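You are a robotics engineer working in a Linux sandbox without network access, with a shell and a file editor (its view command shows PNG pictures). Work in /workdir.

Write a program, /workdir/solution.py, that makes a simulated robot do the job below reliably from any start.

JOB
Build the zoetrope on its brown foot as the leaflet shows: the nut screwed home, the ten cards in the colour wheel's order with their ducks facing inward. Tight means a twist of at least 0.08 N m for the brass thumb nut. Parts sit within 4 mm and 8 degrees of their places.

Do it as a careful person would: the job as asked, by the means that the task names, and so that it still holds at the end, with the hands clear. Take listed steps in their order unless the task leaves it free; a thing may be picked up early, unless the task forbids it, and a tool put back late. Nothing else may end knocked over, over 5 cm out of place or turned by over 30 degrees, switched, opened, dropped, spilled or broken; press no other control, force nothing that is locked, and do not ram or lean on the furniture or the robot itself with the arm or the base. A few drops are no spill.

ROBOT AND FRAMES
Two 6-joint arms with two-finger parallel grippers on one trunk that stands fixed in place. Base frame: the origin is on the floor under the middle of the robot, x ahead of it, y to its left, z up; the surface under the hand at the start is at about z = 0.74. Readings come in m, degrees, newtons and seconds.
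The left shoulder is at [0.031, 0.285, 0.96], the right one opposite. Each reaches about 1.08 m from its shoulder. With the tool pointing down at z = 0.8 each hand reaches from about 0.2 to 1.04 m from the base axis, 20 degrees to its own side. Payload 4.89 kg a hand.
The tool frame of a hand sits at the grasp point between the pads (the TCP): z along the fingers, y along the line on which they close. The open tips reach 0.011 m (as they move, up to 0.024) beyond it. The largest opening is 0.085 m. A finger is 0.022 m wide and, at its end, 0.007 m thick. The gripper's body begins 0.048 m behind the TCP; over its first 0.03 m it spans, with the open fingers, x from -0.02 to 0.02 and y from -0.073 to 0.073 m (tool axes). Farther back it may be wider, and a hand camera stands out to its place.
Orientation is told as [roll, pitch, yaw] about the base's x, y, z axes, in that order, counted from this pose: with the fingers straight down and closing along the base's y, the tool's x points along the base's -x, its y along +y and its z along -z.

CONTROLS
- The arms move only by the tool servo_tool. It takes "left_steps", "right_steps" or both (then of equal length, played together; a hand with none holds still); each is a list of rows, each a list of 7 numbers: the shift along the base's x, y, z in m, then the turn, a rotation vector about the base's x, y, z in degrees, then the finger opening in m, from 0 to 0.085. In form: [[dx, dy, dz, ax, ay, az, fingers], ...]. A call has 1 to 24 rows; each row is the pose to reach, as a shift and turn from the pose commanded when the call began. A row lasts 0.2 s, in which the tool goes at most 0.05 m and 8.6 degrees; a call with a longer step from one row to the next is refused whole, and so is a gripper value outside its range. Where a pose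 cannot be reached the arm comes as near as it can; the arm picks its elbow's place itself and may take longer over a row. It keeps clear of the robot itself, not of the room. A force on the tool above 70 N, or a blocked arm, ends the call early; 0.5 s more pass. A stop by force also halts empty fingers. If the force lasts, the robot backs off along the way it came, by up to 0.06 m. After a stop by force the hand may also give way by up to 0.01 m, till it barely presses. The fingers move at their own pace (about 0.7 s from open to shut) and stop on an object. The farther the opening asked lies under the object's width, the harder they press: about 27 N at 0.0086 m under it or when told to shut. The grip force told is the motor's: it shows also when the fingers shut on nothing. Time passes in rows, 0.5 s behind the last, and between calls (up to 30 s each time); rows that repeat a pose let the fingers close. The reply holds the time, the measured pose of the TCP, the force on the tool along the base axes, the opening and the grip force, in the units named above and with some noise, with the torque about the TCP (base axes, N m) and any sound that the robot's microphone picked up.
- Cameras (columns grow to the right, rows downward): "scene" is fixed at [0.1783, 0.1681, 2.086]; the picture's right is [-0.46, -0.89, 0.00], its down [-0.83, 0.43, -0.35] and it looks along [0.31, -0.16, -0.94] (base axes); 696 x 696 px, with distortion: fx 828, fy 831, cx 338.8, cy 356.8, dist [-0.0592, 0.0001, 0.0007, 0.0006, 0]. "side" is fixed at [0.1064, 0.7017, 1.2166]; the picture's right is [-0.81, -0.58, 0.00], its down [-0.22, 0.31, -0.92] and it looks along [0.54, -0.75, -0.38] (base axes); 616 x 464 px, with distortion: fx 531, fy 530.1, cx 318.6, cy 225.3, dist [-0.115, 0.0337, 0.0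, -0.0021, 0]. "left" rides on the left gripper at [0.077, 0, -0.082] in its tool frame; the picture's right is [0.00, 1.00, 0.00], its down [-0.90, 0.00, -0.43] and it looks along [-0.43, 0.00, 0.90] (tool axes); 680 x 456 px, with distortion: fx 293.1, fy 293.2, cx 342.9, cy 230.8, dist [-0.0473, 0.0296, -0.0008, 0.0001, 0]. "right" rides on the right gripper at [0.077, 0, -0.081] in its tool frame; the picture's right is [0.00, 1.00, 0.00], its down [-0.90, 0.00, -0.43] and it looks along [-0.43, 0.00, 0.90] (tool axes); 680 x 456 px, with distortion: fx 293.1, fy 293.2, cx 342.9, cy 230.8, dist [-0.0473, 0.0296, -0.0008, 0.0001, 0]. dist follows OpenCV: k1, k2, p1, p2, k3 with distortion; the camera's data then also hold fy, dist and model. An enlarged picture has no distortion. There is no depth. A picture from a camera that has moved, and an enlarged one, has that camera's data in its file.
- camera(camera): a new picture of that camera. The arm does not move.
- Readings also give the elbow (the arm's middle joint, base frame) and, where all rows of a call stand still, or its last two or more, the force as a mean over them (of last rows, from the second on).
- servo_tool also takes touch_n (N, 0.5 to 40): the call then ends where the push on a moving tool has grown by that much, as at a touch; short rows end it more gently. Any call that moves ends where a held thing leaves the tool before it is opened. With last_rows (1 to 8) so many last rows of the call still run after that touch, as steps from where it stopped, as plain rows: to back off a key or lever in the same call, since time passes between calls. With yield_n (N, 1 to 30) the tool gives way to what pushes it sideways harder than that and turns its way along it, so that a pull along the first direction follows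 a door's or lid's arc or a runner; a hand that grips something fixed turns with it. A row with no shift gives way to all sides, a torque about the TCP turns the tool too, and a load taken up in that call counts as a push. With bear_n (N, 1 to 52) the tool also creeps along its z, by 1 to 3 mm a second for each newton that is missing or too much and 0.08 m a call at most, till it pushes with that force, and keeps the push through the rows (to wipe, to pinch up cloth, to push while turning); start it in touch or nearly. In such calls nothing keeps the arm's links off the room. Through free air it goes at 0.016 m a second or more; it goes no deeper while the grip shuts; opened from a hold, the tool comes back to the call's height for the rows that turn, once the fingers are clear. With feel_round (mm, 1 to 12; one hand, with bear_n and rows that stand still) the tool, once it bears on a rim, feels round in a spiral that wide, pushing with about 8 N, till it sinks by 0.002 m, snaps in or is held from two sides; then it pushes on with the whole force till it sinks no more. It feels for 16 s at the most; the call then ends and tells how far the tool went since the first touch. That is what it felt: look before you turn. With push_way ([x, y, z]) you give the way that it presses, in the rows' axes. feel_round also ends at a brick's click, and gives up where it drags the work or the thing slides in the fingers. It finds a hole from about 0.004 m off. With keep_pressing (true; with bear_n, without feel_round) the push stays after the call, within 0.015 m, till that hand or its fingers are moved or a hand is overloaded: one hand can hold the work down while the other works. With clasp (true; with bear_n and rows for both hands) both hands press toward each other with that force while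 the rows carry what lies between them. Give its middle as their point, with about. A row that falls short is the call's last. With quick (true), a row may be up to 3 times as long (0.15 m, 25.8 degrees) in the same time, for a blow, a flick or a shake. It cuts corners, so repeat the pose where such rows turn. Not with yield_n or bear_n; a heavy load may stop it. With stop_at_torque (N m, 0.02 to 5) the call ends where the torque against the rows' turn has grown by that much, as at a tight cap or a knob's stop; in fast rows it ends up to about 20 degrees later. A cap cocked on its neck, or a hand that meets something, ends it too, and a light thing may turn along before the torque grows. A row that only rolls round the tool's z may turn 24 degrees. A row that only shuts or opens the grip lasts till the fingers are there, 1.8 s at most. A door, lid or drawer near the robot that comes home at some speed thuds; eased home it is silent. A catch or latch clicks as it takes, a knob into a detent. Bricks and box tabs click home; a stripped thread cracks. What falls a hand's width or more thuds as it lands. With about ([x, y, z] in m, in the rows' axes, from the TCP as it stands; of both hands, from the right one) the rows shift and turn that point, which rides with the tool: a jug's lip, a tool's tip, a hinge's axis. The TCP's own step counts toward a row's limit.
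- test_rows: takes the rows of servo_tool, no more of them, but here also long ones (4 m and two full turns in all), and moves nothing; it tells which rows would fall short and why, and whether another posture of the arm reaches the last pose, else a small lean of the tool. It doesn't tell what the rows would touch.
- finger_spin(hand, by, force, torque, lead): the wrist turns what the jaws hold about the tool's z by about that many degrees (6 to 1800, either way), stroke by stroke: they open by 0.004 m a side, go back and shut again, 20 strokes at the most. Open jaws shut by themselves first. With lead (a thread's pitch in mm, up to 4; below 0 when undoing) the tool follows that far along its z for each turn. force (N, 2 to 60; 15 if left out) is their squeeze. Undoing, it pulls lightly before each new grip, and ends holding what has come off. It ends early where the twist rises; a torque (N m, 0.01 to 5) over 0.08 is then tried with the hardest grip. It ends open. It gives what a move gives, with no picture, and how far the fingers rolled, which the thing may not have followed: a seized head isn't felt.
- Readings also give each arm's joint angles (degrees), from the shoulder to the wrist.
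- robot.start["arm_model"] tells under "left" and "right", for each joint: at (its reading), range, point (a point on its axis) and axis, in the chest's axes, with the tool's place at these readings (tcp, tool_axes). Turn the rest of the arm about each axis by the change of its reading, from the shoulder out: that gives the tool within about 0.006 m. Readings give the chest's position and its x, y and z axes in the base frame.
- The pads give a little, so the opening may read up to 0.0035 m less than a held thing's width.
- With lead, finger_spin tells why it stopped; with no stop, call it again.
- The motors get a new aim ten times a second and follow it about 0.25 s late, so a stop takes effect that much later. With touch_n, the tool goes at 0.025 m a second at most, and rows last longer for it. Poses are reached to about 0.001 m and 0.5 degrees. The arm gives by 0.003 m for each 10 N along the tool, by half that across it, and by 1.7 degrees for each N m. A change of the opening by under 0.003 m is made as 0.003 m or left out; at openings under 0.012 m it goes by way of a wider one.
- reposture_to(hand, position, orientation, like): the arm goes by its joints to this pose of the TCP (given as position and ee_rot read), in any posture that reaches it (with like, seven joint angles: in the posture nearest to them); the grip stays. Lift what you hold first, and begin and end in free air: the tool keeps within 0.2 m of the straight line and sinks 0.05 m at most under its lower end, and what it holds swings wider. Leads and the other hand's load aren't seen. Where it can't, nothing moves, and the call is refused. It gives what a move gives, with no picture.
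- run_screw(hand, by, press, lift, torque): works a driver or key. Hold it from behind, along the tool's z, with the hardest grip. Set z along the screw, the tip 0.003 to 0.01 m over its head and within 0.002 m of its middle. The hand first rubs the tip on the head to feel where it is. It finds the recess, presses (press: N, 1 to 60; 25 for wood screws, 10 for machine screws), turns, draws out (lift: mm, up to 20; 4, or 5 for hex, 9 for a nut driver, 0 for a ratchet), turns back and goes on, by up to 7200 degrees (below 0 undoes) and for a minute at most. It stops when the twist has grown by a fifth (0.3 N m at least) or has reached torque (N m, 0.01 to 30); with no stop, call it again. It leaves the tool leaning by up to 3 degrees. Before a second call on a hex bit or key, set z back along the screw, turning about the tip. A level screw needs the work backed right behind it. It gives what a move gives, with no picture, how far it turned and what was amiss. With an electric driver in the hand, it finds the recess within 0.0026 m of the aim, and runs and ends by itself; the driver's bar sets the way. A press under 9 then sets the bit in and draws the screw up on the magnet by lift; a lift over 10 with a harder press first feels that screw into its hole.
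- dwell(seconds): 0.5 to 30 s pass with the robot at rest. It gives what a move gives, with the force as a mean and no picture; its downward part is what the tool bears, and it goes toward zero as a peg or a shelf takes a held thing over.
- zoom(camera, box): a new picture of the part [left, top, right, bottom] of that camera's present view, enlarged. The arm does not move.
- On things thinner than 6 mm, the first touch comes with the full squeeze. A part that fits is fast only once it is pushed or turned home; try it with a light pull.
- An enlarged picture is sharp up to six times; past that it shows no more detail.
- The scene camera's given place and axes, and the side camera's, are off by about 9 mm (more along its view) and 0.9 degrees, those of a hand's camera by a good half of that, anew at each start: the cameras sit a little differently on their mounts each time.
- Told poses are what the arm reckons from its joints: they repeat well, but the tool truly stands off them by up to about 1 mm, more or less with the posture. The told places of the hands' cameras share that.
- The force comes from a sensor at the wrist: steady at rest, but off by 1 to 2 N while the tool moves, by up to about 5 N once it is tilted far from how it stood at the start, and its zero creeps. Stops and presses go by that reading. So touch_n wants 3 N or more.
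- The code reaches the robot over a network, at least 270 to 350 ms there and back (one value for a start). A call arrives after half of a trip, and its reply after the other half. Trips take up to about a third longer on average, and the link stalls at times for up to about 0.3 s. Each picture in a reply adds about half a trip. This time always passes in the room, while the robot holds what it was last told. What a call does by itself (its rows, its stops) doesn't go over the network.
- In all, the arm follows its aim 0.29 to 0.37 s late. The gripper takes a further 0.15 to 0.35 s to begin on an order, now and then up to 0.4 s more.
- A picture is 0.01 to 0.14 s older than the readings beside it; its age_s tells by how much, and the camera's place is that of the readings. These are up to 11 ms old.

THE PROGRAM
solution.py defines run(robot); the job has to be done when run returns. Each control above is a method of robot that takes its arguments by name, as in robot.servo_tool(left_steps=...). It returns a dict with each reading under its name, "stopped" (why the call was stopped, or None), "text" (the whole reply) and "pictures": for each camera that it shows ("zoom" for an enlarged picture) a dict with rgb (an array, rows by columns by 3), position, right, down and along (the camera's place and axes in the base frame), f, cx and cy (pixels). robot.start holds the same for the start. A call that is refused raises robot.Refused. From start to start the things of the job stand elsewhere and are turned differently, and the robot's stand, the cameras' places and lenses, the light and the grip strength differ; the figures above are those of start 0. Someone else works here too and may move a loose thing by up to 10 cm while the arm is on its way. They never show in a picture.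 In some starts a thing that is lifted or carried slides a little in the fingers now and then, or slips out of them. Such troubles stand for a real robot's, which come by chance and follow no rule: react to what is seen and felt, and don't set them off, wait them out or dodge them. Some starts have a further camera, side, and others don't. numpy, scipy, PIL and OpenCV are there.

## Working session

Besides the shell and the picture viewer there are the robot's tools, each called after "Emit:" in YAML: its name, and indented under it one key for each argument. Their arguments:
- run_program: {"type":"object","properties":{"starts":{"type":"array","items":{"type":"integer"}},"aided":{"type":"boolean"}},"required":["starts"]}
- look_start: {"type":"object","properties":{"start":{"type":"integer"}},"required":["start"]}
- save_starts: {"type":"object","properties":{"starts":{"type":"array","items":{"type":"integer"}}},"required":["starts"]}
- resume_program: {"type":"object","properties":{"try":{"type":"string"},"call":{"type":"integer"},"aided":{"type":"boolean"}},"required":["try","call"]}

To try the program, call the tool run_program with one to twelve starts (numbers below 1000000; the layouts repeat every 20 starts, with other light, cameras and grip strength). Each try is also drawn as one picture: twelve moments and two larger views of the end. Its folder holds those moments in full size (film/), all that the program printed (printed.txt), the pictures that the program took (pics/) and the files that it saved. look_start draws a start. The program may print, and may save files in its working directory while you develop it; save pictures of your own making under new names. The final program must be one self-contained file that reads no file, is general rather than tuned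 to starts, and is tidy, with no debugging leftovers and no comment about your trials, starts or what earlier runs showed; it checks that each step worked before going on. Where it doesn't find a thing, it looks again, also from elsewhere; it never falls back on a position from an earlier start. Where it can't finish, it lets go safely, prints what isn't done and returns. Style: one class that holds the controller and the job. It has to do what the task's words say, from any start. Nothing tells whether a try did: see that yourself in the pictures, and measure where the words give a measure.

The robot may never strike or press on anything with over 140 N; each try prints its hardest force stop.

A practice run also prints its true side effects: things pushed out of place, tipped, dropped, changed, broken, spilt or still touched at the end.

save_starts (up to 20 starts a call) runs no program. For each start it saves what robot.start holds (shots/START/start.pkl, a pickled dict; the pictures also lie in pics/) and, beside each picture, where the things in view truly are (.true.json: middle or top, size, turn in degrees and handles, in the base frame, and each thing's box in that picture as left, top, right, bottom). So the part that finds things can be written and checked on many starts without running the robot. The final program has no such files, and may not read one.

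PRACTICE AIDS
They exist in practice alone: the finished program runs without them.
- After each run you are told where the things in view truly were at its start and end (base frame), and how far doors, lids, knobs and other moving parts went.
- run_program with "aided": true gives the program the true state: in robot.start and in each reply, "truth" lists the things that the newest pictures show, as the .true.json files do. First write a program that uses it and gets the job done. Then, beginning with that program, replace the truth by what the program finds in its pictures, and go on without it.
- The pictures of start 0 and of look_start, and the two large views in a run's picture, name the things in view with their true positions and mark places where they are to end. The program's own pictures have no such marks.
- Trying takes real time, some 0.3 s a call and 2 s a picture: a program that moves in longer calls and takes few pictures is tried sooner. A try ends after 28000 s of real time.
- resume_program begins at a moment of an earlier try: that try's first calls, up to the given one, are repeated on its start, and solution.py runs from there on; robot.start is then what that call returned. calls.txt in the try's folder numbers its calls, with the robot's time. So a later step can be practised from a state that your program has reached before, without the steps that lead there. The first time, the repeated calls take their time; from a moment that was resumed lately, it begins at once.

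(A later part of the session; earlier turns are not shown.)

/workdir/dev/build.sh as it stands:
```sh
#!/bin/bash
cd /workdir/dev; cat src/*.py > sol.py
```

```bash
cd /workdir/dev; sed -n 1,330p src/c_job.py
```

```text
    # ------------------------------------------------------------ finding things

    def sweep(self):
        """Fresh views of the whole board and the table round it."""
        self.survey = []
        for hand in HANDS:
            self.opening[hand] = WIDE
            for x, y in ((0.09, 0.22), (0.06, 0.04), (-0.1, 0.08), (-0.1, 0.3)):
                self.travel(hand, self.within_reach(hand, tool_pose([x, y * SIDE[hand], 0.23])))
                self.survey.append(self.look(hand))
        self.take_stock()

    def take_stock(self):
        """Notes where the loose parts seem to lie, so as to keep clear of them."""
        self.likely = {name: candidates(self.survey, name, "disc" in self.done)[:3]
                       for name in (*PARTS, "band") if name not in self.done}
        self.loose = {name: pose(points[0]) for name, points in self.likely.items() if points}

    def fit_part(self, hand, view, name, point):
        if name == "band":
            return fit_band([view], pose(point), [0.01, 0.01, 0.008, 8, 8, 1e-3])
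        if name == "disc":
            return fit_disc(self.close_up(hand, view, point, 0.1), pose(point), [0.015, 0.015, 0.008, 8, 8, 20])
        shifts = spread(0.004, 0.001)
        return fit_ring(self.close_up(hand, view, point, 0.03), name, pose(point),
                        [0.003, 0.003, 0.0002, 0.1, 0.1, 1e-3], raster(shifts, shifts, 0, 0, 0, 0))

    def measure(self, hand, name, near):
        """The pose of a loose part that the hand's camera sees at a place or in its neighbourhood, or None."""
        view = self.look(hand)
        fits = [self.fit_part(hand, view, name, near)]
        if fits[0][2] < 0.7:
            fits += [self.fit_part(hand, view, name, point)
                     for point in candidates([view], name, "disc" in self.done, near, (0.2, 0.2))[:2]]
        place, _, share = best_of(fits)
        self.say(hand, 'measure', name, (place[:3, 3] * 1000).round(1), 'tilt %.1f share %.2f' % (tilt_of(place), share), np.round([f[2] for f in fits], 2))  #DBG
        return place if share > 0.42 else None

    def find(self, name):
        """Looks closely at the likely places of a part; surveys the board afresh if it is at none."""
        for attempt in range(3):
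            if attempt:
                self.sweep()
            for point in self.likely[name][:3 if attempt else 1]:
                hand = "left" if point[1] > 0 else "right"
                self.opening[hand] = WIDE
                self.travel(hand, self.within_reach(hand, tool_pose([*point[:2] + [0.02, 0], 0.16])))
                place = self.measure(hand, name, point)
                if place is not None:
                    return place
        raise RuntimeError(f"the {name} was not found")

    def look_down_axis(self, hand, height, pitch=0.0):
        """A view from straight over the spindle."""
        def strain(tool):
            return (abs(tool_angles(tool)[0] - now) + 1e4 * max(0, 0.02 - self.spare_reach(hand, tool))
                    + 1e3 * (self.twist(hand, tool) > 160))

        now = tool_angles(self.tool(hand))[0]
        self.opening[hand] = WIDE
        self.travel(hand, min((self.viewpoint(hand, self.axis + height * UP, yaw, 0, pitch)
                               for yaw in range(-150, 151, 15)), key=strain), settle=2)
        return self.look(hand)

    def view_spindle(self, hand):
        """Measures where the spindle stands; returns the view down it and a close-up."""
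        view = self.look_down_axis(hand, 0.235)
        near = self.close_up(hand, view, self.axis + TIP * UP, 0.022)
        rim, shifts = circle(TIP_RADIUS, 0, 36), spread(0.003, 0.0002)
        start = best_guess(near, rim, pose(FOOT_PLACE + TIP * UP) @ raster(shifts, shifts, 0, 0, 0, 0), 0.0003)
        tip, _, share = fit_outline([near], rim, start, [0.001, 0.001, 1e-5, 0.01, 0.01, 0.01], (0.0004, 0.0003),
                                    edge_finder(least=0.02))
        self.say(hand, 'spindle', (tip[:3, 3] * 1000).round(2), 'share %.2f' % share)  #DBG
        if share > 0.35:
            self.axis = tip[:3, 3] * [1, 1, 0]
        return view, near

    def watch_from(self, hand):
        """A view down on the drum from a hand's own side."""
        self.opening[hand] = WIDE
        camera = self.axis + [-0.02, 0.2 * SIDE[hand], 0.33]
        self.travel(hand, self.within_reach(hand, self.viewpoint(hand, camera, 0, -20 * SIDE[hand], 0)),
                    settle=3, apart=0.15)
        return self.look(hand)

    # ------------------------------------------------------------ picking things up

    def obstacles(self, skip):
        """Points on everything that stands on or beside the board."""
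        def wall(points, top):
            return np.vstack([points * [1, 1, 0] + z * UP for z in np.arange(top, -0.017, -0.012)])

        def post(place, radius, top):
            return wall(circle(radius, 0, int(radius * 900) + 6)[:, :3] + place, top)

        rack = plane_points(np.r_[RACK_CORNERS.mean(0), RACK_TOP], np.ptp(RACK_CORNERS, axis=0) / 2, 0.008)
        points = [rack.reshape(-1, 3), post(self.axis, FOOT_RADIUS, FOOT_TOP), post(self.axis, 0.066, 0.01),
                  post(self.axis, 0.004, TIP), wall(segment((-0.2, 0.445, 0), (0.2, 0.445, 0), 0.01)[:, :3], 0.08)]
        points += [post(np.r_[peg, 0], 0.003, 0.008) for peg in PEGS]
        points += [wall(apply(place, segment((-0.018, 0, 0), (0.018, 0, 0), 0.006)[:, :3]), RACK_FLOOR + CARD_HEIGHT)
                   for colour, place in self.rack.items() if colour not in (*self.done, skip)]
        points += [segment((0.19 + 0.577 * z, -0.21, z), (0.19 + 0.577 * z, 0.21, z), 0.01)[:, :3]
                   for z in np.arange(0, 0.24, 0.012)]
        if "disc" in self.done:
            points += [post(self.axis, radius, DRUM + RIM) for radius in (0.057, DISC_RADIUS)]
            points.append(post(self.axis, PARTS["disc"].radius, SHOULDER))
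        if any(colour in self.done for colour in COLOURS):
            points.append(post(self.axis, SLOT_RADIUS + 0.002, CARD_TOPS))
        for name, place in self.loose.items():
            if name in ("band", "disc") and name not in (*self.done, skip):
                points.append(post(place[:3, 3], DISC_RADIUS, BAND_HEIGHT + 0.012))
            if name in PARTS and name not in (*self.done, skip):
                points.append(post(place[:3, 3], PARTS[name].radius, place[2, 3] + PARTS[name].height))
        return np.vstack(points)

    def clearance(self, hand, tool, opening, points):
        """The least distance from the gripper and its camera to any of these points."""
        camera = self.mount[hand][:3, 3]
        boxes = np.array(finger_boxes(opening) + [[(-0.042, -0.05, -0.2), (0.042, 0.05, -0.075)],
                                                  [camera - (0.04, 0.025, 0.03), camera + (0.022, 0.025, 0.016)]])
        local = apply(inverse(tool), points)[:, None]
        return np.linalg.norm(np.maximum(np.maximum(boxes[:, 0] - local, local - boxes[:, 1]), 0), axis=-1).min()

    def plan_grip(self, name, place):
        """The hand and tool pose that take a part with the most room and reach to spare."""
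        options, opening = grips(name, place), opening_for(name)
        points = self.obstacles(name)
        points = points[np.argsort(np.linalg.norm(points - place[:3, 3], axis=1))[:2500]]
        best = (np.inf, None, None)
        for hand in HANDS:
            for tool, cost in options:
                hover = shifted(tool, 0.06 * UP)
                spare = min(self.spare_reach(hand, tool), self.spare_reach(hand, hover))
                cost += 0.003 * self.twist(hand, tool) + 10 * max(0, 0.05 - spare) - 3 * SIDE[hand] * place[1, 3]
                if spare < 0.01 or self.twist(hand, tool) > 150 or abs(tool_angles(tool)[0]) > 165 or cost > best[0]:
                    continue
                cost += 300 * max(0, 0.012 - self.clearance(hand, tool, opening, points))
                sight = np.linspace(apply(tool, [0, 0, 0.012]), apply(hover, self.mount[hand][:3, 3]), 16)
                cost += 100 * max(0, 0.016 - np.linalg.norm(points[:, None] - sight, axis=-1).min())
                best = min(best, (cost, hand, tool), key=lambda option: option[0])
        if best[1] is None:
            raise RuntimeError(f"the {name} lies out of reach")
        print('plan', name, best[1], tool_angles(best[2]).round(), 'cost %.2f clear %.1f spare %.0f' % (best[0], 1000 * self.clearance(best[1], best[2], opening, points), 1000 * self.spare_reach(best[1], best[2])))  #DBG
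        return best[1:]

    def holds(self, hand, name):
        return max(thickness_of(name) - 0.0045, 0.001) < self.width(hand) < thickness_of(name) + 0.003

    def carried(self, hand):
        """The pose of the thing in a hand."""
        return self.tool(hand) @ self.held[hand]

    def grip(self, hand, name, place, tool):
        """Feels its way down to the tool pose and shuts the fingers; False, and backs off, if that takes nothing."""
        self.move(hand, tool @ pose([0, 0, -0.035]), settle=0)
        if not self.move(hand, tool, step=0.005, touch_n=5) and self.tool(hand)[2, 3] > tool[2, 3] + 0.0006:
            self.move(hand, tool, touch_n=5)
        if np.linalg.norm((self.tool(hand) - tool)[:3, 3]) < 0.003:
            self.set_fingers(hand, 0.0)
            self.say(hand, 'gripped', name)  #DBG
            if self.holds(hand, name):
                self.held[hand] = inverse(self.tool(hand)) @ place
                return True
            self.set_fingers(hand, opening_for(name))
        self.move(hand, tool @ pose([0, 0, -0.05]))
        return False

    def pick(self, name, caught=None):
        """Takes a loose part, or one that is caught at a known place; returns the hand that holds it, or None."""
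        place = self.find(name) if caught is None else caught
        for _ in range(4):
            hand, tool = self.plan_grip(name, place)
            self.opening[hand] = opening_for(name)
            self.travel(hand, shifted(tool, 0.06 * UP), max(0.16, tool[2, 3] + 0.06), settle=2)
            seen = self.measure(hand, name, place[:3, 3]) if caught is None else caught
            if seen is None:
                return None
            shift, place = (seen - place)[:3, 3], seen
            if np.linalg.norm(shift) < 0.004:
                if not self.grip(hand, name, place, shifted(tool, shift * [1, 1, 0.5])):
                    return None
                self.move(hand, shifted(self.tool(hand), 0.025 * UP), step=0.008, settle=0)
                return hand
        return None

    def bring(self, hand, held, goal, drop=0.006, tolerance=0.0004, **options):
        """Brings a pose that rides with the tool down to a goal in steps, each correcting what the last one missed."""
        for rest in (drop, drop / 2, 0, 0, 0):
            target = shifted(goal, rest * UP)
            here = self.tool(hand)
            miss = (target - here @ held)[:3, 3]
            if rest == 0 and np.hypot(*miss[:2]) < tolerance and abs(miss[2]) < 0.001:
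                break
            wanted = target @ inverse(held)
            if np.linalg.norm(six_of(inverse(here) @ wanted)[3:]) < np.radians(0.7):
                wanted = shifted(here, miss)
            if self.move(hand, wanted, settle=2, **options):
                return False
        self.say(hand, 'brought', ((self.tool(hand) @ held - goal)[:3, 3] * 1000).round(2))  #DBG
        return True

    def level_goal(self, hand, position):
        """A level pose there for a held round part, turned so that the arm is at ease."""
        def strain(goal):
            tool = goal @ inverse(self.held[hand])
            return 0.002 * self.twist(hand, tool) - 10 * min(self.spare_reach(hand, tool), 0.05)

        return min((pose(position, turn(yaw)) for yaw in range(0, 360, 5)), key=strain)

    def lay_down(self, hand):
        """Sets what a hand holds on the freest spot of the mat; returns that spot."""
        spots = plane_points(np.array([-0.02, 0.1 * SIDE[hand], 0]), (0.1, 0.14), 0.02).reshape(-1, 3)
        spot = spots[np.linalg.norm((spots[:, None] - self.obstacles(None))[..., :2], axis=-1).min(1).argmax()]
        tool = shifted(self.tool(hand), spot - self.carried(hand)[:3, 3])
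        self.travel(hand, self.within_reach(hand, shifted(tool, 0.04 * UP)), tool[2, 3] + 0.14)
        self.move(hand, shifted(self.tool(hand), -0.041 * UP), step=0.004, touch_n=4)
        self.set_fingers(hand, self.width(hand) + 0.016)
        self.move(hand, shifted(self.tool(hand), 0.05 * UP))
        return spot

    # ------------------------------------------------------------ parts on the spindle

    def measure_held(self, hand, name):
        """Finds where a ring or the disc sits in the fingers now."""
        view = self.look(hand)
        guess = view.tool @ self.held[hand]
        if name == "disc":
            place, _, share = best_of([fit_disc(view, shifted(guess, -down * UP), [0.005, 0.005, 0.005, 5, 5, 20])
                                       for down in (0, 0.012)])
        else:
            near, shifts = self.close_up(hand, view, apply(guess, PARTS[name].height * UP), 0.03), spread(0.01, 0.001)
            place, _, share = fit_ring(near, name, guess, [0.005, 0.0004, 0.005, 0.5, 10, 1e-3],
                                       raster(shifts, 0, shifts, 0, spread(20, 5), 0))
        self.say(hand, 'held', name, (six_of(inverse(guess) @ place) * [1e3, 1e3, 1e3, 57.3, 57.3, 57.3]).round(1), 'share %.2f' % share)  #DBG
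        if share > 0.3:
            self.held[hand] = inverse(view.tool) @ place

    def put_on_spindle(self, hand, name):
        """Lowers a held part down the spindle and lets go of it there, unless it is lost on the way."""
        def underside():
            return self.carried(hand)[2, 3]

        def go_to(height, step, **options):
            self.move(hand, shifted(self.tool(hand), (height - underside()) * UP), step=step, **options)

        self.held[hand] = between_pads(self.held[hand])
        lowest, passed = (THREAD_START, THREAD_START + 0.0025) if name == "nut" else (PARTS[name].seat, SHOULDER - 0.004)
        for _ in range(4):
            tool = self.level_goal(hand, self.axis + (TIP + 0.02) * UP) @ inverse(self.held[hand])
            self.travel(hand, tool, tool[2, 3], settle=2)
            if not self.holds(hand, name):
                break
            self.measure_held(hand, name)
            goal = pose(self.axis + (TIP + 0.002) * UP, turn(bearing(self.carried(hand)[:3, 0])))
            if self.bring(hand, self.held[hand], goal, touch_n=4):
                go_to(max(lowest - 0.001, SHOULDER - 0.007), 0.0015, touch_n=4)
                if underside() > passed and self.holds(hand, name):
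                    self.play(hand, [self.tool(hand)] * 3, bear_n=5, feel_round=2, push_way=[0, 0, -1])
                    self.say(hand, 'felt %.1f' % (underside() * 1000))  #DBG
            if not self.holds(hand, name):
                break
            if underside() < passed:
                palm = apply(self.tool(hand), [0, 0, -0.044])[2]
                go_to(max(lowest + 0.0005, underside() + TIP - palm), 0.004, touch_n=4)
                self.say(hand, 'lowered %.1f' % (underside() * 1000))  #DBG
                break
            go_to(TIP + 0.02, 0.01)
        else:
            raise RuntimeError(f"the {name} would not go on the spindle")
        self.set_fingers(hand, opening_for(name))
        self.move(hand, self.rise(hand, TIP + 0.04), step=0.02, settle=0)

    def height_on_spindle(self, hand, name):
        """How high a part's underside is on the spindle, or None if it is not on it."""
        part = PARTS[name]
        view, near = self.view_spindle(hand)
        guess = pose(self.axis + part.seat * UP)
        if name == "disc":
            place, _, share = best_of([fit_disc(view, shifted(guess, up * UP), [0.002, 0.002, 0.01, 1, 1, 20])
                                       for up in (0, 0.015, 0.03, 0.045)])
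        else:
            rim, heights = circle(part.radius, part.wall[1]), np.arange(-0.002, TIP + 0.002 - part.seat, 0.001)
            start = best_guess(near, rim, guess @ raster(0, 0, heights, 0, 0, 0), 0.0006)
            place, _, share = fit_outline([near], rim, start, [0.001, 0.001, 0.004, 0.1, 0.1, 1e-3], (0.001, 0.0008),
                                          edge_finder())
            face = project(near, apply(place, circle(0.7 * part.radius, part.height)[:, :3]))
            share *= likeness(near, sample(near.rgb, face[None], 0.0), name).mean() > 0.25
        self.say(hand, 'on spindle', name, (place[:3, 3] * 1000).round(1), 'tilt %.1f share %.2f' % (tilt_of(place), share))  #DBG
        return place[2, 3] if share > 0.35 else None

    def mount_part(self, name):
        """Puts a part on the spindle, again if it is lost or caught; returns the hand that did it."""
        caught = None
        for _ in range(6):
            hand = self.pick(name, caught)
            if hand is None:
                continue
            self.put_on_spindle(hand, name)
            height = self.height_on_spindle(hand, name)
            if height is not None and height < (THREAD_START if name == "nut" else PARTS[name].seat) + 0.0035:
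                return hand
            caught = None if height is None else pose(self.axis + height * UP)
        raise RuntimeError(f"the {name} could not be mounted")

    def roll(self, hand, degrees, **options):
        """Turns the tool about its own axis."""
        here, count = self.tool(hand), int(abs(degrees) / (12 if options else 22)) + 1
        path = [here @ pose(rotation=turn(angle)) for angle in np.linspace(0, degrees, count + 1)[1:]]
        return self.play(hand, path, **options)

    def tighten(self, hand, zero):
        """Turns the gripped nut on in small steps, bearing down so that the foot stays; True once it is tight."""
        twists = [0.0] * 3
        while len(twists) < 40 and (len(twists) < 14 or np.mean(twists[-6:]) > 0.03):
            self.play(hand, [self.tool(hand) @ pose(rotation=turn(1.7))] * 3, bear_n=8)
            twists.append(self.state[hand + "_ft_torque"][2] - zero)
            if np.mean(twists[-3:]) > NUT_TORQUE or twists[-1] > 1.6 * NUT_TORQUE:
                self.say(hand, 'tight', np.round(twists[3:], 2))  #DBG
                return True
        self.say(hand, 'not tight', np.round(twists[3:], 2))  #DBG
        return False

    def screw_nut(self, hand):
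        """Turns the nut down stroke by stroke until it resists, then tightens it."""
        first = np.clip(self.wrist_middle(hand, self.axis), -35, 35) + STROKE / 2
        grip = tool_pose(self.axis + (THREAD_START + 0.002 + tip_reach(0)) * UP, first)
        self.opening[hand] = 0.036
        self.travel(hand, shifted(grip, 0.02 * UP), grip[2, 3] + 0.02, settle=2)
        self.look(hand)
```

```bash
cd /workdir/dev; sed -n 330,630p src/c_job.py; cat harness.py
```

```text
        self.look(hand)
        resists = tight = False
        for stroke in range(24):
            self.bring(hand, np.eye(4), grip, 0.0 if stroke else 0.006, 0.0007)
            zero = self.state[hand + "_ft_torque"][2]
            self.set_fingers(hand, 0.0)
            gripped = self.holds(hand, "nut")
            if gripped and resists:
                tight, resists = self.tighten(hand, zero), False
            elif gripped:
                resists = self.roll(hand, STROKE, bear_n=5, stop_at_torque=0.06)
            self.set_fingers(hand, 0.036)
            if tight or not gripped:
                break
            self.roll(hand, tool_angles(self.tool(hand))[0] - first)
        self.move(hand, self.rise(hand, TIP + 0.045), step=0.02, settle=0)
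        height = self.height_on_spindle(hand, "nut")
        if not tight or height is None or height > PARTS["nut"].seat + 0.0035:
            raise RuntimeError("the nut could not be screwed home")

    # ------------------------------------------------------------ cards

    def read_rack(self):
        """Notes which card stands where in the rack."""
        for back in (0.1, 0.085, 0.115):
            places, colours = [], []
            self.opening["right"] = WIDE
            for x, ys in RACK_ROWS.items():
                camera = np.array([x - back, RACK_CORNERS[:, 1].mean(), 0.26])
                self.travel("right", self.within_reach("right", self.viewpoint("right", camera)))
                view = self.look("right")
                places += [pose([x, y, RACK_FLOOR], turn(90)) for y in ys]
                colours += [card_colour(view, place, (0.066, 0.068, 0.07)) for place in places[len(colours):]]
            if all(colour is not None for colour in colours):
                names, worst = name_colours(colours, 0)
                print('rack', names, round(worst, 2))  #DBG
                if worst < 0.45:
                    self.rack = dict(zip(names, places))
                    return
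        raise RuntimeError("the cards were not all found in the rack")

    def read_wheel(self):
        """The colours of the wheel, clockwise."""
        radii = np.array([0.026, 0.033, 0.04])[:, None, None]
        sectors = [WHEEL + radii * heading(np.array([-8.0, 0.0, 8.0]) - 36 * k) for k in range(10)]
        for back in (0.04, 0.08, 0.0):
            self.travel("left", self.viewpoint("left", WHEEL + [-back, -0.02, 0.27]))
            view = self.look("left")
            names, worst = name_colours([tones(view, np.median(sample(view.rgb, project(view, sector), 0.0), (0, 1)))
                                         for sector in sectors], 1)
            print('wheel', names, round(worst, 2))  #DBG
            if worst < 0.45:
                return names
        raise RuntimeError("the colour wheel could not be read")

    def read_drum(self, hand):
        """Looks down into the drum; returns its pose, and the bearing and lean of each card in it by colour."""
        view = self.look_down_axis(hand, 0.31, 12)
        near = self.close_up(hand, view, self.axis + 0.09 * UP, 0.085)
        return self.cheat_drum(hand, view, near)

    def swing(self, hand, degrees):
        """Turns the drum by the card that the hand holds in it."""
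        here, pivot = self.tool(hand), pose(self.axis)
        shares = (1 - np.cos(np.linspace(0, np.pi, max(11, int(abs(degrees) / 3)))[1:])) / 2
        self.play(hand, [pivot @ pose(rotation=turn(degrees * share)) @ inverse(pivot) @ here for share in (*shares, 1)])

    def leave_card(self, hand, opening=0.013):
        self.set_fingers(hand, opening)
        self.move(hand, self.tool(hand) @ pose([0, 0, -CARD_PINCH - 0.012]), step=0.012, settle=0)

    def reseat_card(self, hand, drum, way, swing=0.0):
        """Takes a card in the drum between the pads, which leans it inward, and turns the drum by it if asked."""
        slot = slot_pose(drum, way)
        tools = [slot @ tool_pose([0, 0, CARD_HEIGHT - 0.016 + tip_reach(0)], yaw) for yaw in (0, 180)]
        tool = min(tools, key=lambda option: abs(tool_angles(option)[0] + swing / 2))
        self.opening[hand] = 0.024
        self.travel(hand, tool @ pose([0, 0, -0.03]), 0.17, settle=2)
        self.look(hand)
        if self.bring(hand, np.eye(4), tool, 0.008, 0.0006, touch_n=4):
            self.set_fingers(hand, 0.0)
            self.say(hand, 'pinched', round(way))  #DBG
            if swing and self.holds(hand, "card"):
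                self.swing(hand, swing)
        self.leave_card(hand, 0.016)

    def next_slot(self, order):
        """Notes which cards are in, and has the next one's slot near the station; returns its bearing."""
        for _ in range(5):
            drum, cards = self.read_drum("right")
            count = len(cards)
            self.done = [step for step in self.done if step not in order]
            if set(cards) != set(order[:count]) or any(abs(wrap(cards[order[k]][0] - cards[order[k + 1]][0] - 36)) > 10
                                                       for k in range(count - 1)):
                continue
            self.done += order[:count]
            if count in (0, len(order)):
                return bearing(slot_pose(drum, STATION)[:3, 3] - self.axis)
            way = cards[order[count - 1]][0]
            off = wrap(STATION - (way - 36))
            if abs(off) < 18:
                return STATION - off
            self.reseat_card("right", drum, way, np.clip(off, -90, 90))
        raise RuntimeError("the cards in the drum are not as they should be")

    def take_card(self, colour):
        """Grips a card in the rack with the right hand."""
        place = self.rack[colour]
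        tool = place @ tool_pose([0, 0, CARD_HEIGHT - CARD_PINCH + tip_reach(0)])
        self.opening["right"] = opening_for("card")
        self.travel("right", shifted(tool, 0.04 * UP), 0.155, settle=2, apart=0.15)
        self.look("right")
        if not self.grip("right", "card", place, tool):
            return False
        self.held["right"] = pose([0, 0, self.tool("right")[2, 3] - RACK_FLOOR], DOWN)
        return True

    def measure_card(self, watch):
        """Finds where the card sits in the right hand's fingers, by the left camera."""
        guess = self.carried("right")
        near = self.close_up("left", watch, apply(guess, 0.025 * UP), 0.06)
        motions = raster(spread(0.008, 0.001), 0, np.arange(-0.028, 0.01, 0.001), 0, spread(12, 2), 0)
        place, _, share = fit_card(near, guess, motions, [0.005, 0.0002, 0.02, 0.2, 8, 0.2])
        self.say("right", 'card', (six_of(inverse(guess) @ place) * [1e3, 1e3, 1e3, 57.3, 57.3, 57.3]).round(1), 'share %.2f' % share)  #DBG
        if share > 0.4:
            self.held["right"] = inverse(self.tool("right")) @ place

    def insert_card(self, watch, way):
        """Puts the right hand's card into the slot at this bearing; returns the drum's pose, or None if it is lost."""
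        hand, guess = "right", pose(self.axis + DRUM * UP, turn(way))
        outside = shifted(slot_pose(guess, way), 0.028 * UP + 0.02 * heading(way))
        for _ in range(5):
            if not self.move(hand, self.tool(hand) @ pose([0, 0, -0.016]), step=0.005, settle=0):
                tool = outside @ inverse(self.held[hand])
                self.travel(hand, tool, tool[2, 3] + 0.028, settle=2, apart=0.15)
            if not self.holds(hand, "card"):
                return None
            near = self.close_up(hand, self.look(hand), self.axis + (DRUM + RIM) * UP, 0.085)
            drum, _, share = fit_disc(near, guess, [0.0015, 0.0015, 0.0005, 0.8, 0.8, 20])
            self.say(hand, 'drum', (drum[:3, 3] * 1000).round(1), 'yaw %.1f tilt %.1f share %.2f' % (wrap(bearing(drum[:3, 0]) - way, 36), tilt_of(drum), share))  #DBG
            slot = slot_pose(drum, way)
            self.measure_card(watch)
            if self.bring(hand, self.held[hand], slot @ pose([0, 0, 0.012]), 0.008, touch_n=4):
                self.move(hand, self.carried(hand) @ pose([0, 0, -0.0135]) @ inverse(self.held[hand]),
                          step=0.0015, touch_n=3)
            self.say(hand, 'in slot', ((inverse(slot) @ self.carried(hand))[:3, 3] * 1000).round(1))  #DBG
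            if not self.holds(hand, "card"):
                return None
            if np.linalg.norm((self.carried(hand) - slot)[:3, 3]) < 0.0025:
                return drum
        raise RuntimeError("a card would not go into its slot")

    def set_card(self, colour, watch, way, last):
        """Puts the held card in and turns the next slot to the station; True if it is then seen to stand there."""
        drum = self.insert_card(watch, way)
        if drum is None:
            self.set_fingers("right", opening_for("card"))
            return False
        way = bearing(slot_pose(drum, way)[:3, 3] - self.axis)
        if not last:
            self.swing("right", STATION + 36 - way)
        place = self.carried("right")
        self.leave_card("right")
        seen = card_colour(self.close_up("left", watch, place[:3, 3], 0.06), place, (0.013, 0.015, 0.017))
        print('   seen', colour, seen, None if seen is None else np.linalg.norm(seen - COLOURS[colour][0]).round(2))  #DBG
        return seen is not None and np.linalg.norm(seen - COLOURS[colour][0]) < 0.35

    def set_cards(self, order):
        for _ in range(8):
            way = self.next_slot(order)
            rest = [colour for colour in order if colour not in self.done]
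            if not rest:
                return
            watch = self.watch_from("left")
            for colour in rest:
                if not (self.take_card(colour) and self.set_card(colour, watch, way, colour == order[-1])):
                    self.say("right", 'ANOMALY', colour)  #DBG
                    break
                self.done.append(colour)
                way = STATION
        raise RuntimeError("the cards could not all be put in")

    def straighten_cards(self, hand):
        """Leans inward every card that leans out, where it would catch the band."""
        for _ in range(4):
            drum, cards = self.read_drum(hand)
            ways = sorted(way for way, lean in cards.values() if lean > 1.2)
            for way in ways:
                self.reseat_card(hand, drum, way)
            if not ways:
                return

    # ------------------------------------------------------------ band

    def measure_band(self, hand, watch, slack):
        """Finds where the band sits in the fingers, by both hands' cameras."""
        view = self.look(hand)
        guess = view.tool @ self.held[hand]
        place, _, share = fit_band([view, self.close_up(other_hand(hand), watch, guess[:3, 3], 0.1)], guess, slack)
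        self.say(hand, 'band held', (six_of(inverse(guess) @ place) * [1e3, 1e3, 1e3, 57.3, 57.3, 57.3]).round(1), (place[:3, 3] * 1000).round(1), 'tilt %.1f share %.2f' % (tilt_of(place), share))  #DBG
        if share > 0.2:
            self.held[hand] = inverse(view.tool) @ place

    def lower_band(self, hand, watch):
        """Lowers the held band over the cards as far as the fingers can go; True if it is round them all."""
        goal = self.level_goal(hand, self.axis + (CARD_TOPS + 0.022) * UP)
        for _ in range(2):
            tool = goal @ inverse(self.held[hand])
            self.travel(hand, tool, tool[2, 3], settle=2, apart=0.1)
            if not self.holds(hand, "band"):
                return False
            self.measure_band(hand, watch, [0.01, 0.01, 0.01, 8, 8, 1e-3])
        if self.bring(hand, self.held[hand], shifted(goal, -0.019 * UP), touch_n=4):
            room = apply(self.tool(hand), [0, 0, tip_reach(0)])[2] - CARD_TOPS - 0.0015
            self.move(hand, shifted(self.tool(hand), -room * UP), step=0.002, touch_n=3)
        if not self.holds(hand, "band"):
            return False
        self.measure_band(hand, watch, [0.003, 0.003, 0.006, 5, 5, 1e-3])
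        return apply(self.carried(hand), circle(BAND_INNER, 0)[:, :3])[:, 2].max() < CARD_TOPS - 0.006

    def put_on_band(self, hand, watch):
        """Lets the held band down over the cards, unless it is lost on the way."""
        for _ in range(3):
            if self.lower_band(hand, watch) or not self.holds(hand, "band"):
                self.set_fingers(hand, 0.016)
                self.move(hand, self.rise(hand, 0.19), step=0.02)
                return
            self.move(hand, shifted(self.tool(hand), 0.04 * UP), step=0.01)
            self.make_room(hand, pose(self.axis))
            self.straighten_cards(other_hand(hand))
            watch = self.watch_from(other_hand(hand))
        raise RuntimeError("the band would not go over the cards")

    def band_on_drum(self):
        """The band's pose if it lies on the drum, at its place or caught on the cards; else None."""
        views = [self.watch_from(hand) for hand in HANDS]
        views = [self.close_up(hand, view, self.axis + 0.08 * UP, 0.11) for hand, view in zip(HANDS, views)]
        guesses = [pose(self.axis + height * UP) for height in (BAND_SEAT, CARD_TOPS)]
        guesses += [pose(self.axis + 0.09 * UP, lean) for lean in leanings([20])]
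        place, _, share = best_of([fit_band(views, guess, [0.006, 0.006, 0.01, 6, 6, 1e-3]) for guess in guesses])
        self.say("right", 'band on drum', (place[:3, 3] * 1000).round(1), 'tilt %.1f share %.2f' % (tilt_of(place), share))  #DBG
        return place if share > 0.22 else None

    def set_band(self):
        caught = None
        self.straighten_cards("right")
        for _ in range(6):
            hand = self.pick("band", caught)
            if hand is None:
                continue
            self.put_on_band(hand, self.watch_from(other_hand(hand)))
            caught = self.band_on_drum()
            if caught is not None and caught[2, 3] < BAND_SEAT + 0.004 and tilt_of(caught) < 4:
                return
        raise RuntimeError("the band could not be put on")

    # ------------------------------------------------------------ the whole job

    def build(self):
        self.set_up()
        self.read_rack()
        self.travel("right", self.within_reach("right", tool_pose([0.09, -0.2, 0.23])))
        self.survey.append(self.look("right"))
        self.take_stock()
        self.view_spindle("right")
        for name in PARTS:
            hand = self.mount_part(name)
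            self.done.append(name)
        self.screw_nut(hand)
        self.done.append("tightening")
        order = self.read_wheel()
        self.set_cards(order)
        self.set_band()
        self.done.append("band")
        self.set_cards(order)

    def clear_hands(self):
        """Sets down whatever is still held and takes both hands away from the work."""
        for hand in self.board:
            if self.held[hand] is not None and self.width(hand) > 0.001:
                self.lay_down(hand)
            elif not self.opening[hand]:
                self.set_fingers(hand, self.width(hand) + 0.012)
        for hand in self.board:
            self.park(hand)

    def run(self):
        for stage in (self.build, self.clear_hands):
            try:
                stage()
            except (RuntimeError, self.robot.Refused) as trouble:
                print("Stopped:", trouble)
        missing = [step + " card" * (step in COLOURS) for step in (*PARTS, "tightening", *COLOURS, "band")
                   if step not in self.done]
        print("Not done: " + ", ".join(missing) if missing else "The zoetrope is built.")


def run(robot):
    Zoetrope(robot).run()
import pickle, time, os, glob, json, numpy as np, cv2
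def read_log(path):
    out=[]
    with open(path,'rb') as f:
        while True:
            try: e=pickle.load(f)
            except EOFError: return out
            if isinstance(e,list): return e
            out.append(e)
class Rec:
    """records replies; optionally replays the first n of an earlier log, then goes live"""
    def __init__(s,robot=None,replay=None,n=None,out='log.pkl'):
        s.r=robot; s.f=open(out,'wb') if robot is not None else None; s.k=0; s.t0=time.time()
        s.old=read_log(replay) if replay else None
        s.n=n if n is not None else (len(s.old)-1 if s.old else 0)
        s.start=s.unpack(s.old[0][2]) if s.old else robot.start
        s.put(s.old[0] if s.old else ('start',{},s.pack(s.start))); s.truth={}; s.note(s.start)
        s.Refused=robot.Refused if robot is not None else type('Refused',(Exception,),{})
    def put(s,e):
        if s.f: pickle.dump(e,s.f); s.f.flush()
    def note(s,r):
        s.now=r.get('truth') or []
        for t in s.now: s.truth[t['name']]=t
        if s.f and s.k>s.n and any(w in r.get('text','') for w in('sound','heard','thud','crack','click')): print('SOUND',s.k,r['text'][-160:].replace('\n','|'))
    def pack(s,r):
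        r=dict(r); r['pictures']={k:{**P,'rgb':cv2.imencode('.png',np.ascontiguousarray(P['rgb']),[cv2.IMWRITE_PNG_COMPRESSION,1])[1]} for k,P in (r.get('pictures') or {}).items()}; return r
    @staticmethod
    def unpack(r):
        r=dict(r); r['pictures']={k:{**P,'rgb':cv2.imdecode(P['rgb'],1)} for k,P in r['pictures'].items()}; return r
    def __getattr__(s,name):
        if name.startswith('__'): raise AttributeError(name)
        def f(**k):
            s.k+=1
            if s.old and s.k<=s.n:
                e=s.old[s.k]
                if e[0]!=name: raise EOFError(f'replay diverged at {s.k}: {e[0]} recorded, {name} asked')
                s.put(e); r=s.unpack(e[2])
            elif s.r is None: raise EOFError('end of log')
            else:
                r=getattr(s.r,name)(**k); s.put((name,k,s.pack(r)))
            s.note(r); return r
        return f
    def save(s):
        s.f.close(); print('real %.0f calls %d'%(time.time()-s.t0,s.k))
class Dropper:
    """lets go of the held thing after so many further rows, as a slip would"""
    def __init__(s,robot): s.r=robot; s.start=robot.start; s.Refused=robot.Refused; s.left=None; s.w={}
    def __getattr__(s,name): return getattr(s.r,name)
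    def servo_tool(s,**k):
        h='left' if 'left_steps' in k else 'right'; rows=k[h+'_steps']
        if s.left is not None and s.hand==h and rows[0][6]<s.w[h]:
            if s.left<len(rows):
                n=s.left; s.left=None; rows=rows+[rows[-1]]*3; grip=rows[0][6]
                rows=rows[:n]+[r[:6]+[max(.013,s.w[h]+.008)] for r in rows[n:n+3]]
                s.r.servo_tool(**{h+'_steps':rows[:24]}); r=dict(s.r.servo_tool(**{h+'_steps':[[0]*6+[grip]]*5})); r['stopped']='INJECTED drop'; s.w[h]=r[h+'_grip_width']; return r
            s.left-=len(rows)
        r=s.r.servo_tool(**k); s.w[h]=r[h+'_grip_width']; return r
```

```bash
cd /workdir; ls runs | tail -20; ls runs/013_start318; cat runs/013_start318/solution.py 2>/dev/null; nproc; free -g
```

```text
012_start224
012_start226
012_start227
012_start228
012_start229
012_start230
012_start231
012_start233
012_start238
013_start301
013_start307
013_start308
013_start309
013_start316
013_start318
014_start320
014_start323
014_start326
014_start331
014_start334
calls.txt
dbg.txt
film
film.png
log.pkl
pics
printed.txt
solution.py
import sys, traceback, pickle, copy
sys.path.insert(0,'/workdir/dev')
from sol import *
from harness import Rec
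np.set_printoptions(precision=4,suppress=True,linewidth=200)
def pk(v):
    v=copy.copy(v); v.rgb=v.rgb.astype(np.uint8); v.hidden=v.hidden.astype(np.uint8); return v
class Z(Zoetrope):
    def cheat_drum(self,hand,view,near):
        T=self.robot.now; nut=np.array(self.robot.truth['brass thumb nut']['centre']); d=self.robot.truth['drum disc']
        cards={}
        for t in T:
            if t['name']!='picture card': continue
            v=np.array(t['centre'])-nut; r=np.hypot(*v[:2])
            if r<.08 and abs(t['centre'][2]-.836)<.004: cards[list(COLOURS)[len(cards)]]=(bearing(v),t['tilt']*(1 if r>.066 else -1))
        drum=pose(self.axis+DRUM*UP,turn(d['yaw']+90))
        print('CHEAT',self.robot.k,hand,tool_angles(self.tool(hand)).round(),d['yaw'],{k:np.round(v).tolist() for k,v in cards.items()})
        self.data.append((pk(view),pk(near),self.axis.copy(),d['yaw'],cards)); pickle.dump(self.data,open('drum.pkl','wb'))
        return drum,cards
    def swing(self,hand,degrees):
        self.n+=1
        super().swing(hand,degrees+(self.extra if self.n==self.at else 0))
    def set_card(self,*a):
        n=self.n; ok=super().set_card(*a)
        return ok and not (n+1==self.at)
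def run(robot):
    keep=sys.stdout; sys.stdout=open('dbg.txt','w',buffering=1); msg='ok'
    r=Rec(robot); z=Z(r); rng=np.random.default_rng(int(abs(r.start['left_position'][0])*1e6+abs(r.start['right_position'][1])*1e4))
    z.data=[]; z.n=0; z.at=int(rng.integers(1,9)); z.extra=float(rng.choice([-50,0,50])); print('at',z.at,z.extra)
    try: z.run()
    except Exception as e: traceback.print_exc(file=sys.stdout); msg=repr(e)
    r.save(); sys.stdout=keep; print(msg, z.done[-1:])
2
               total        used        free      shared  buff/cache   available
Mem:               3           0           3           0           0           3
Swap:              0           0           0
```

```bash
cd /workdir; cp runs/013_start318/solution.py solution.py; dev/build.sh; cp dev/sol.py dev/sol015.py; sed -i 's/^from sol import/from sol015 import/' solution.py; python -c "import sys; sys.path.insert(0,'dev'); import sol015"
```

```text
(no output)
```

Emit:
run_program:
  starts: [401,407,408,409,416,418]
  aided: true

```text
start 401: the program ran to its end; ended at 265 s after 127 calls; force stops 0; side effects: none; picture: runs/015_start401/film.png
truly, at the start (base frame, m): bearing bead middle [0.838, 0.204, 0.763], turned 125.0 degrees; drum disc middle [0.565, 0.216, 0.776], turned -74.0 degrees; picture card middle [0.73, -0.14, 0.796], turned -90.0 degrees; picture card middle [0.58, -0.26, 0.796], turned -90.0 degrees; picture card middle [0.73, -0.26, 0.796], turned -90.0 degrees; picture card middle [0.58, -0.14, 0.796], turned -90.0 degrees; picture card middle [0.655, -0.23, 0.796], turned -90.0 degrees; picture card middle [0.655, -0.11, 0.796], turned -90.0 degrees; picture card middle [0.73, -0.2, 0.796], turned -90.0 degrees; picture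 card middle [0.58, -0.2, 0.796], turned -90.0 degrees; picture card middle [0.655, -0.17, 0.796], turned -90.0 degrees; picture card middle [0.655, -0.29, 0.796], turned -90.0 degrees; drum band middle [0.817, 0.346, 0.768], turned 2.0 degrees; thick washer middle [0.81, 0.063, 0.76], turned 99.0 degrees; brass thumb nut middle [0.831, 0.142, 0.763], turned -67.0 degrees; zoetrope foot middle [0.62, 0.035, 0.807], turned -90.0 degrees
truly, at the end (base frame, m): bearing bead middle [0.619, 0.035, 0.789], turned 96.0 degrees; drum disc middle [0.619, 0.036, 0.816], turned -91.0 degrees; picture card middle [0.73, -0.14, 0.796], turned -90.0 degrees; picture card middle [0.58, -0.26, 0.796], turned -90.0 degrees; picture card middle [0.73, -0.26, 0.796], turned -90.0 degrees; picture card middle [0.58, -0.14, 0.796], turned -90.0 degrees; picture card middle [0.655, -0.23, 0.796], turned -90.0 degrees; picture card middle [0.655, -0.11, 0.796], turned -90.0 degrees; picture card middle [0.73, -0.2, 0.796], turned -90.0 degrees; picture card middle [0.58, -0.2, 0.796], turned -90.0 degrees; picture card middle [0.655, -0.17, 0.796], turned -90.0 degrees; picture card middle [0.655, -0.29, 0.796], turned -90.0 degrees; drum band middle [0.817, 0.346, 0.768], turned 2.0 degrees; thick washer middle [0.81, 0.063, 0.76], turned 99.0 degrees; brass thumb nut middle [0.831, 0.142, 0.763], turned -67.0 degrees; orange t-shirt middle [0.694, 0.607, 0.778], its own corners (two of the hem, then the upper outer ends) [[0.65, 0.622, 0.745], [0.705, 0.625, 0.745], [0.793, 0.626, 0.745], [0.649, 0.556, 0.745]], the middle of its top edge [0.723, 0.605, 0.801], 19% lying open
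ok ['bead']

start 407: the program ran to its end; ended at 1002 s after 471 calls; force stops 0; side effects: none; picture: runs/015_start407/film.png
truly, at the start (base frame, m): bearing bead middle [0.692, 0.1, 0.763], turned -4.0 degrees; drum disc middle [0.522, 0.244, 0.776], turned 101.0 degrees; picture card middle [0.68, -0.14, 0.796], turned -90.0 degrees; picture card middle [0.53, -0.26, 0.796], turned -90.0 degrees; picture card middle [0.68, -0.26, 0.796], turned -90.0 degrees; picture card middle [0.53, -0.14, 0.796], turned -90.0 degrees; picture card middle [0.605, -0.23, 0.796], turned -90.0 degrees; picture card middle [0.605, -0.11, 0.796], turned -90.0 degrees; picture card middle [0.68, -0.2, 0.796], turned -90.0 degrees; picture card middle [0.53, -0.2, 0.796], turned -90.0 degrees; picture card middle [0.605, -0.17, 0.796], turned -90.0 degrees; picture card middle [0.605, -0.29, 0.796], turned -90.0 degrees; drum band middle [0.776, 0.368, 0.767], turned -136.0 degrees; thick washer middle [0.66, -0.028, 0.76], turned 3.0 degrees; brass thumb nut middle [0.676, 0.182, 0.763], turned -80.0 degrees; zoetrope foot middle [0.57, 0.035, 0.807], turned -90.0 degrees
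truly, at the end (base frame, m): bearing bead middle [0.569, 0.035, 0.789], turned 135.0 degrees; drum disc middle [0.569, 0.035, 0.816], turned -35.0 degrees; picture card middle [0.506, 0.054, 0.836], turned 73.0 degrees; picture card middle [0.53, 0.088, 0.836], turned 37.0 degrees; picture card middle [0.568, 0.101, 0.836], turned 1.0 degrees; picture card middle [0.606, 0.087, 0.836], turned -35.0 degrees; picture card middle [0.63, 0.055, 0.836], turned -71.0 degrees; picture card middle [0.632, 0.015, 0.836], turned -107.0 degrees; picture card middle [0.607, -0.017, 0.836], turned -143.0 degrees; picture card middle [0.575, -0.131, 0.773], turned -124.0 degrees; picture card middle [0.607, -0.17, 0.796], turned -90.0 degrees; picture card middle [0.605, -0.29, 0.796], turned -90.0 degrees; drum band middle [0.776, 0.368, 0.767], turned -136.0 degrees; thick washer middle [0.569, 0.035, 0.84], turned 109.0 degrees; brass thumb nut middle [0.569, 0.034, 0.852], turned -81.0 degrees; orange t-shirt middle [0.644, 0.607, 0.778], its own corners (two of the hem, then the upper outer ends) [[0.6, 0.622, 0.745], [0.655, 0.625, 0.745], [0.743, 0.626, 0.745], [0.599, 0.555, 0.745]], the middle of its top edge [0.674, 0.605, 0.801], 19% lying open
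ok ['purple']

start 408: the program ran to its end; ended at 962 s after 467 calls; force stops 0; side effects: none; picture: runs/015_start408/film.png
truly, at the start (base frame, m): bearing bead middle [0.698, 0.154, 0.763], turned -46.0 degrees; drum disc middle [0.504, 0.213, 0.774], turned 118.0 degrees; picture card middle [0.73, -0.14, 0.796], turned -90.0 degrees; picture card middle [0.58, -0.26, 0.796], turned -90.0 degrees; picture card middle [0.73, -0.26, 0.796], turned -90.0 degrees; picture card middle [0.58, -0.14, 0.796], turned -90.0 degrees; picture card middle [0.655, -0.23, 0.796], turned -90.0 degrees; picture card middle [0.655, -0.11, 0.796], turned -90.0 degrees; picture card middle [0.73, -0.2, 0.796], turned -90.0 degrees; picture card middle [0.58, -0.2, 0.796], turned -90.0 degrees; picture card middle [0.655, -0.17, 0.796], turned -90.0 degrees; picture card middle [0.655, -0.29, 0.796], turned -90.0 degrees; drum band middle [0.76, 0.335, 0.768], turned -90.0 degrees; thick washer middle [0.817, -0.033, 0.76], turned 36.0 degrees; brass thumb nut middle [0.71, 0.226, 0.763], turned 162.0 degrees; zoetrope foot middle [0.62, 0.035, 0.807], turned -90.0 degrees
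truly, at the end (base frame, m): bearing bead middle [0.621, 0.036, 0.789], turned 78.0 degrees; drum disc middle [0.62, 0.036, 0.816], turned 36.0 degrees; picture card middle [0.557, 0.015, 0.836], turned 108.0 degrees; picture card middle [0.557, 0.056, 0.836], turned 72.0 degrees; picture card middle [0.581, 0.089, 0.836], turned 36.0 degrees; picture card middle [0.62, 0.102, 0.836], turned 0.0 degrees; picture card middle [0.657, 0.088, 0.836], turned -36.0 degrees; picture card middle [0.683, 0.057, 0.836], turned -72.0 degrees; picture card middle [0.683, 0.016, 0.836], turned -108.0 degrees; picture card middle [0.658, -0.016, 0.836], turned -144.0 degrees; picture card middle [0.617, -0.072, 0.793], turned -154.0 degrees; picture card middle [0.655, -0.29, 0.796], turned -90.0 degrees; drum band middle [0.76, 0.335, 0.768], turned -90.0 degrees; thick washer middle [0.62, 0.036, 0.84], turned -12.0 degrees; brass thumb nut middle [0.62, 0.036, 0.852], turned 102.0 degrees; orange t-shirt middle [0.694, 0.607, 0.778], its own corners (two of the hem, then the upper outer ends) [[0.65, 0.622, 0.745], [0.705, 0.625, 0.745], [0.793, 0.626, 0.745], [0.649, 0.556, 0.745]], the middle of its top edge [0.723, 0.605, 0.801], 19% lying open
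ok ['pink']

start 409: the program ran to its end; ended at 699 s after 348 calls; force stops 0; side effects: none; picture: runs/015_start409/film.png
truly, at the start (base frame, m): bearing bead middle [0.717, 0.013, 0.763], turned -43.0 degrees; drum disc middle [0.61, 0.13, 0.776], turned -90.0 degrees; picture card middle [0.73, -0.24, 0.796], turned -90.0 degrees; picture card middle [0.58, -0.36, 0.796], turned -90.0 degrees; picture card middle [0.73, -0.36, 0.796], turned -90.0 degrees; picture card middle [0.58, -0.24, 0.796], turned -90.0 degrees; picture card middle [0.655, -0.33, 0.796], turned -90.0 degrees; picture card middle [0.655, -0.21, 0.796], turned -90.0 degrees; picture card middle [0.73, -0.3, 0.796], turned -90.0 degrees; picture card middle [0.58, -0.3, 0.796], turned -90.0 degrees; picture card middle [0.655, -0.27, 0.796], turned -90.0 degrees; picture card middle [0.655, -0.39, 0.796], turned -90.0 degrees; drum band middle [0.76, 0.235, 0.768], turned -90.0 degrees; thick washer middle [0.798, -0.178, 0.76], turned 175.0 degrees; brass thumb nut middle [0.8, 0.091, 0.763], turned -24.0 degrees; zoetrope foot middle [0.62, -0.065, 0.807], turned -90.0 degrees
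truly, at the end (base frame, m): bearing bead middle [0.621, -0.066, 0.789], turned -51.0 degrees; drum disc middle [0.621, -0.065, 0.816], turned -73.0 degrees; picture card middle [0.658, -0.118, 0.836], turned -145.0 degrees; picture card middle [0.761, -0.068, 0.76], turned 180.0 degrees; picture card middle [0.73, -0.36, 0.796], turned -90.0 degrees; picture card middle [0.58, -0.24, 0.796], turned -90.0 degrees; picture card middle [0.655, -0.33, 0.796], turned -90.0 degrees; picture card middle [0.655, -0.21, 0.796], turned -90.0 degrees; picture card middle [0.73, -0.3, 0.796], turned -90.0 degrees; picture card middle [0.58, -0.3, 0.796], turned -90.0 degrees; picture card middle [0.655, -0.27, 0.796], turned -90.0 degrees; picture card middle [0.655, -0.39, 0.796], turned -90.0 degrees; drum band middle [0.76, 0.235, 0.768], turned -90.0 degrees; thick washer middle [0.621, -0.065, 0.84], turned -159.0 degrees; brass thumb nut middle [0.621, -0.066, 0.852], turned -33.0 degrees; orange t-shirt middle [0.694, 0.507, 0.778], its own corners (two of the hem, then the upper outer ends) [[0.65, 0.522, 0.745], [0.705, 0.525, 0.745], [0.793, 0.526, 0.745], [0.649, 0.456, 0.745]], the middle of its top edge [0.723, 0.505, 0.801], 19% lying open
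ok ['red']

start 416: the program ran to its end; ended at 1051 s after 569 calls; force stops 0; side effects: none; picture: runs/015_start416/film.png
truly, at the start (base frame, m): bearing bead middle [0.837, -0.064, 0.763], turned 9.0 degrees; drum disc middle [0.51, 0.131, 0.775], turned -62.0 degrees; picture card middle [0.73, -0.24, 0.796], turned -90.0 degrees; picture card middle [0.58, -0.36, 0.796], turned -90.0 degrees; picture card middle [0.73, -0.36, 0.796], turned -90.0 degrees; picture card middle [0.58, -0.24, 0.796], turned -90.0 degrees; picture card middle [0.655, -0.33, 0.796], turned -90.0 degrees; picture card middle [0.655, -0.21, 0.796], turned -90.0 degrees; picture card middle [0.73, -0.3, 0.796], turned -90.0 degrees; picture card middle [0.58, -0.3, 0.796], turned -90.0 degrees; picture card middle [0.655, -0.27, 0.796], turned -90.0 degrees; picture card middle [0.655, -0.39, 0.796], turned -90.0 degrees; drum band middle [0.787, 0.268, 0.768], turned 51.0 degrees; thick washer middle [0.744, -0.141, 0.76], turned 110.0 degrees; brass thumb nut middle [0.822, 0.058, 0.763], turned 46.0 degrees; zoetrope foot middle [0.62, -0.065, 0.807], turned -90.0 degrees
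truly, at the end (base frame, m): bearing bead middle [0.62, -0.065, 0.789], turned 69.0 degrees; drum disc middle [0.619, -0.064, 0.816], turned -106.0 degrees; picture card middle [0.583, -0.119, 0.836], turned 146.0 degrees; picture card middle [0.559, -0.086, 0.836], turned 110.0 degrees; picture card middle [0.556, -0.046, 0.836], turned 74.0 degrees; picture card middle [0.58, -0.014, 0.836], turned 38.0 degrees; picture card middle [0.617, 0.001, 0.836], turned 2.0 degrees; picture card middle [0.655, -0.011, 0.836], turned -34.0 degrees; picture card middle [0.681, -0.042, 0.836], turned -70.0 degrees; picture card middle [0.683, -0.083, 0.836], turned -106.0 degrees; picture card middle [0.66, -0.117, 0.836], turned -142.0 degrees; picture card middle [0.622, -0.129, 0.836], turned -178.0 degrees; drum band middle [0.622, -0.063, 0.823], turned 29.0 degrees; thick washer middle [0.619, -0.065, 0.84], turned 79.0 degrees; brass thumb nut middle [0.62, -0.065, 0.852], turned 41.0 degrees; orange t-shirt middle [0.694, 0.507, 0.778], its own corners (two of the hem, then the upper outer ends) [[0.65, 0.522, 0.745], [0.705, 0.525, 0.745], [0.793, 0.526, 0.745], [0.649, 0.455, 0.745]], the middle of its top edge [0.724, 0.505, 0.801], 19% lying open
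ok ['white']

start 418: the program ran to its end; ended at 997 s after 525 calls; force stops 0; side effects: none; picture: runs/015_start418/film.png
truly, at the start (base frame, m): bearing bead middle [0.951, 0.074, 0.763], turned -139.0 degrees; drum disc middle [0.657, 0.133, 0.775], turned -98.0 degrees; picture card middle [0.88, -0.24, 0.796], turned -90.0 degrees; picture card middle [0.73, -0.36, 0.796], turned -90.0 degrees; picture card middle [0.88, -0.36, 0.796], turned -90.0 degrees; picture card middle [0.73, -0.24, 0.796], turned -90.0 degrees; picture card middle [0.805, -0.33, 0.796], turned -90.0 degrees; picture card middle [0.805, -0.21, 0.796], turned -90.0 degrees; picture card middle [0.88, -0.3, 0.796], turned -90.0 degrees; picture card middle [0.73, -0.3, 0.796], turned -90.0 degrees; picture card middle [0.805, -0.27, 0.796], turned -90.0 degrees; picture card middle [0.805, -0.39, 0.796], turned -90.0 degrees; drum band middle [0.98, 0.261, 0.768], turned 65.0 degrees; thick washer middle [0.9, 0.081, 0.76], turned 88.0 degrees; brass thumb nut middle [0.915, -0.14, 0.763], turned 139.0 degrees; zoetrope foot middle [0.77, -0.065, 0.807], turned -90.0 degrees
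truly, at the end (base frame, m): bearing bead middle [0.77, -0.064, 0.789], turned -84.0 degrees; drum disc middle [0.77, -0.064, 0.816], turned -144.0 degrees; picture card middle [0.731, -0.118, 0.836], turned 144.0 degrees; picture card middle [0.707, -0.085, 0.836], turned 109.0 degrees; picture card middle [0.709, -0.044, 0.836], turned 72.0 degrees; picture card middle [0.731, -0.01, 0.836], turned 36.0 degrees; picture card middle [0.769, 0.002, 0.836], turned 0.0 degrees; picture card middle [0.808, -0.01, 0.836], turned -36.0 degrees; picture card middle [0.832, -0.043, 0.836], turned -72.0 degrees; picture card middle [0.833, -0.083, 0.836], turned -108.0 degrees; picture card middle [0.809, -0.117, 0.836], turned -144.0 degrees; picture card middle [0.77, -0.128, 0.836], turned -180.0 degrees; drum band middle [0.771, -0.062, 0.823], turned -25.0 degrees; thick washer middle [0.77, -0.064, 0.84], turned 55.0 degrees; brass thumb nut middle [0.77, -0.064, 0.852], turned 142.0 degrees; orange t-shirt middle [0.844, 0.507, 0.778], its own corners (two of the hem, then the upper outer ends) [[0.8, 0.522, 0.745], [0.855, 0.525, 0.745], [0.943, 0.526, 0.745], [0.799, 0.455, 0.745]], the middle of its top edge [0.874, 0.505, 0.801], 19% lying open
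ok ['white']
```

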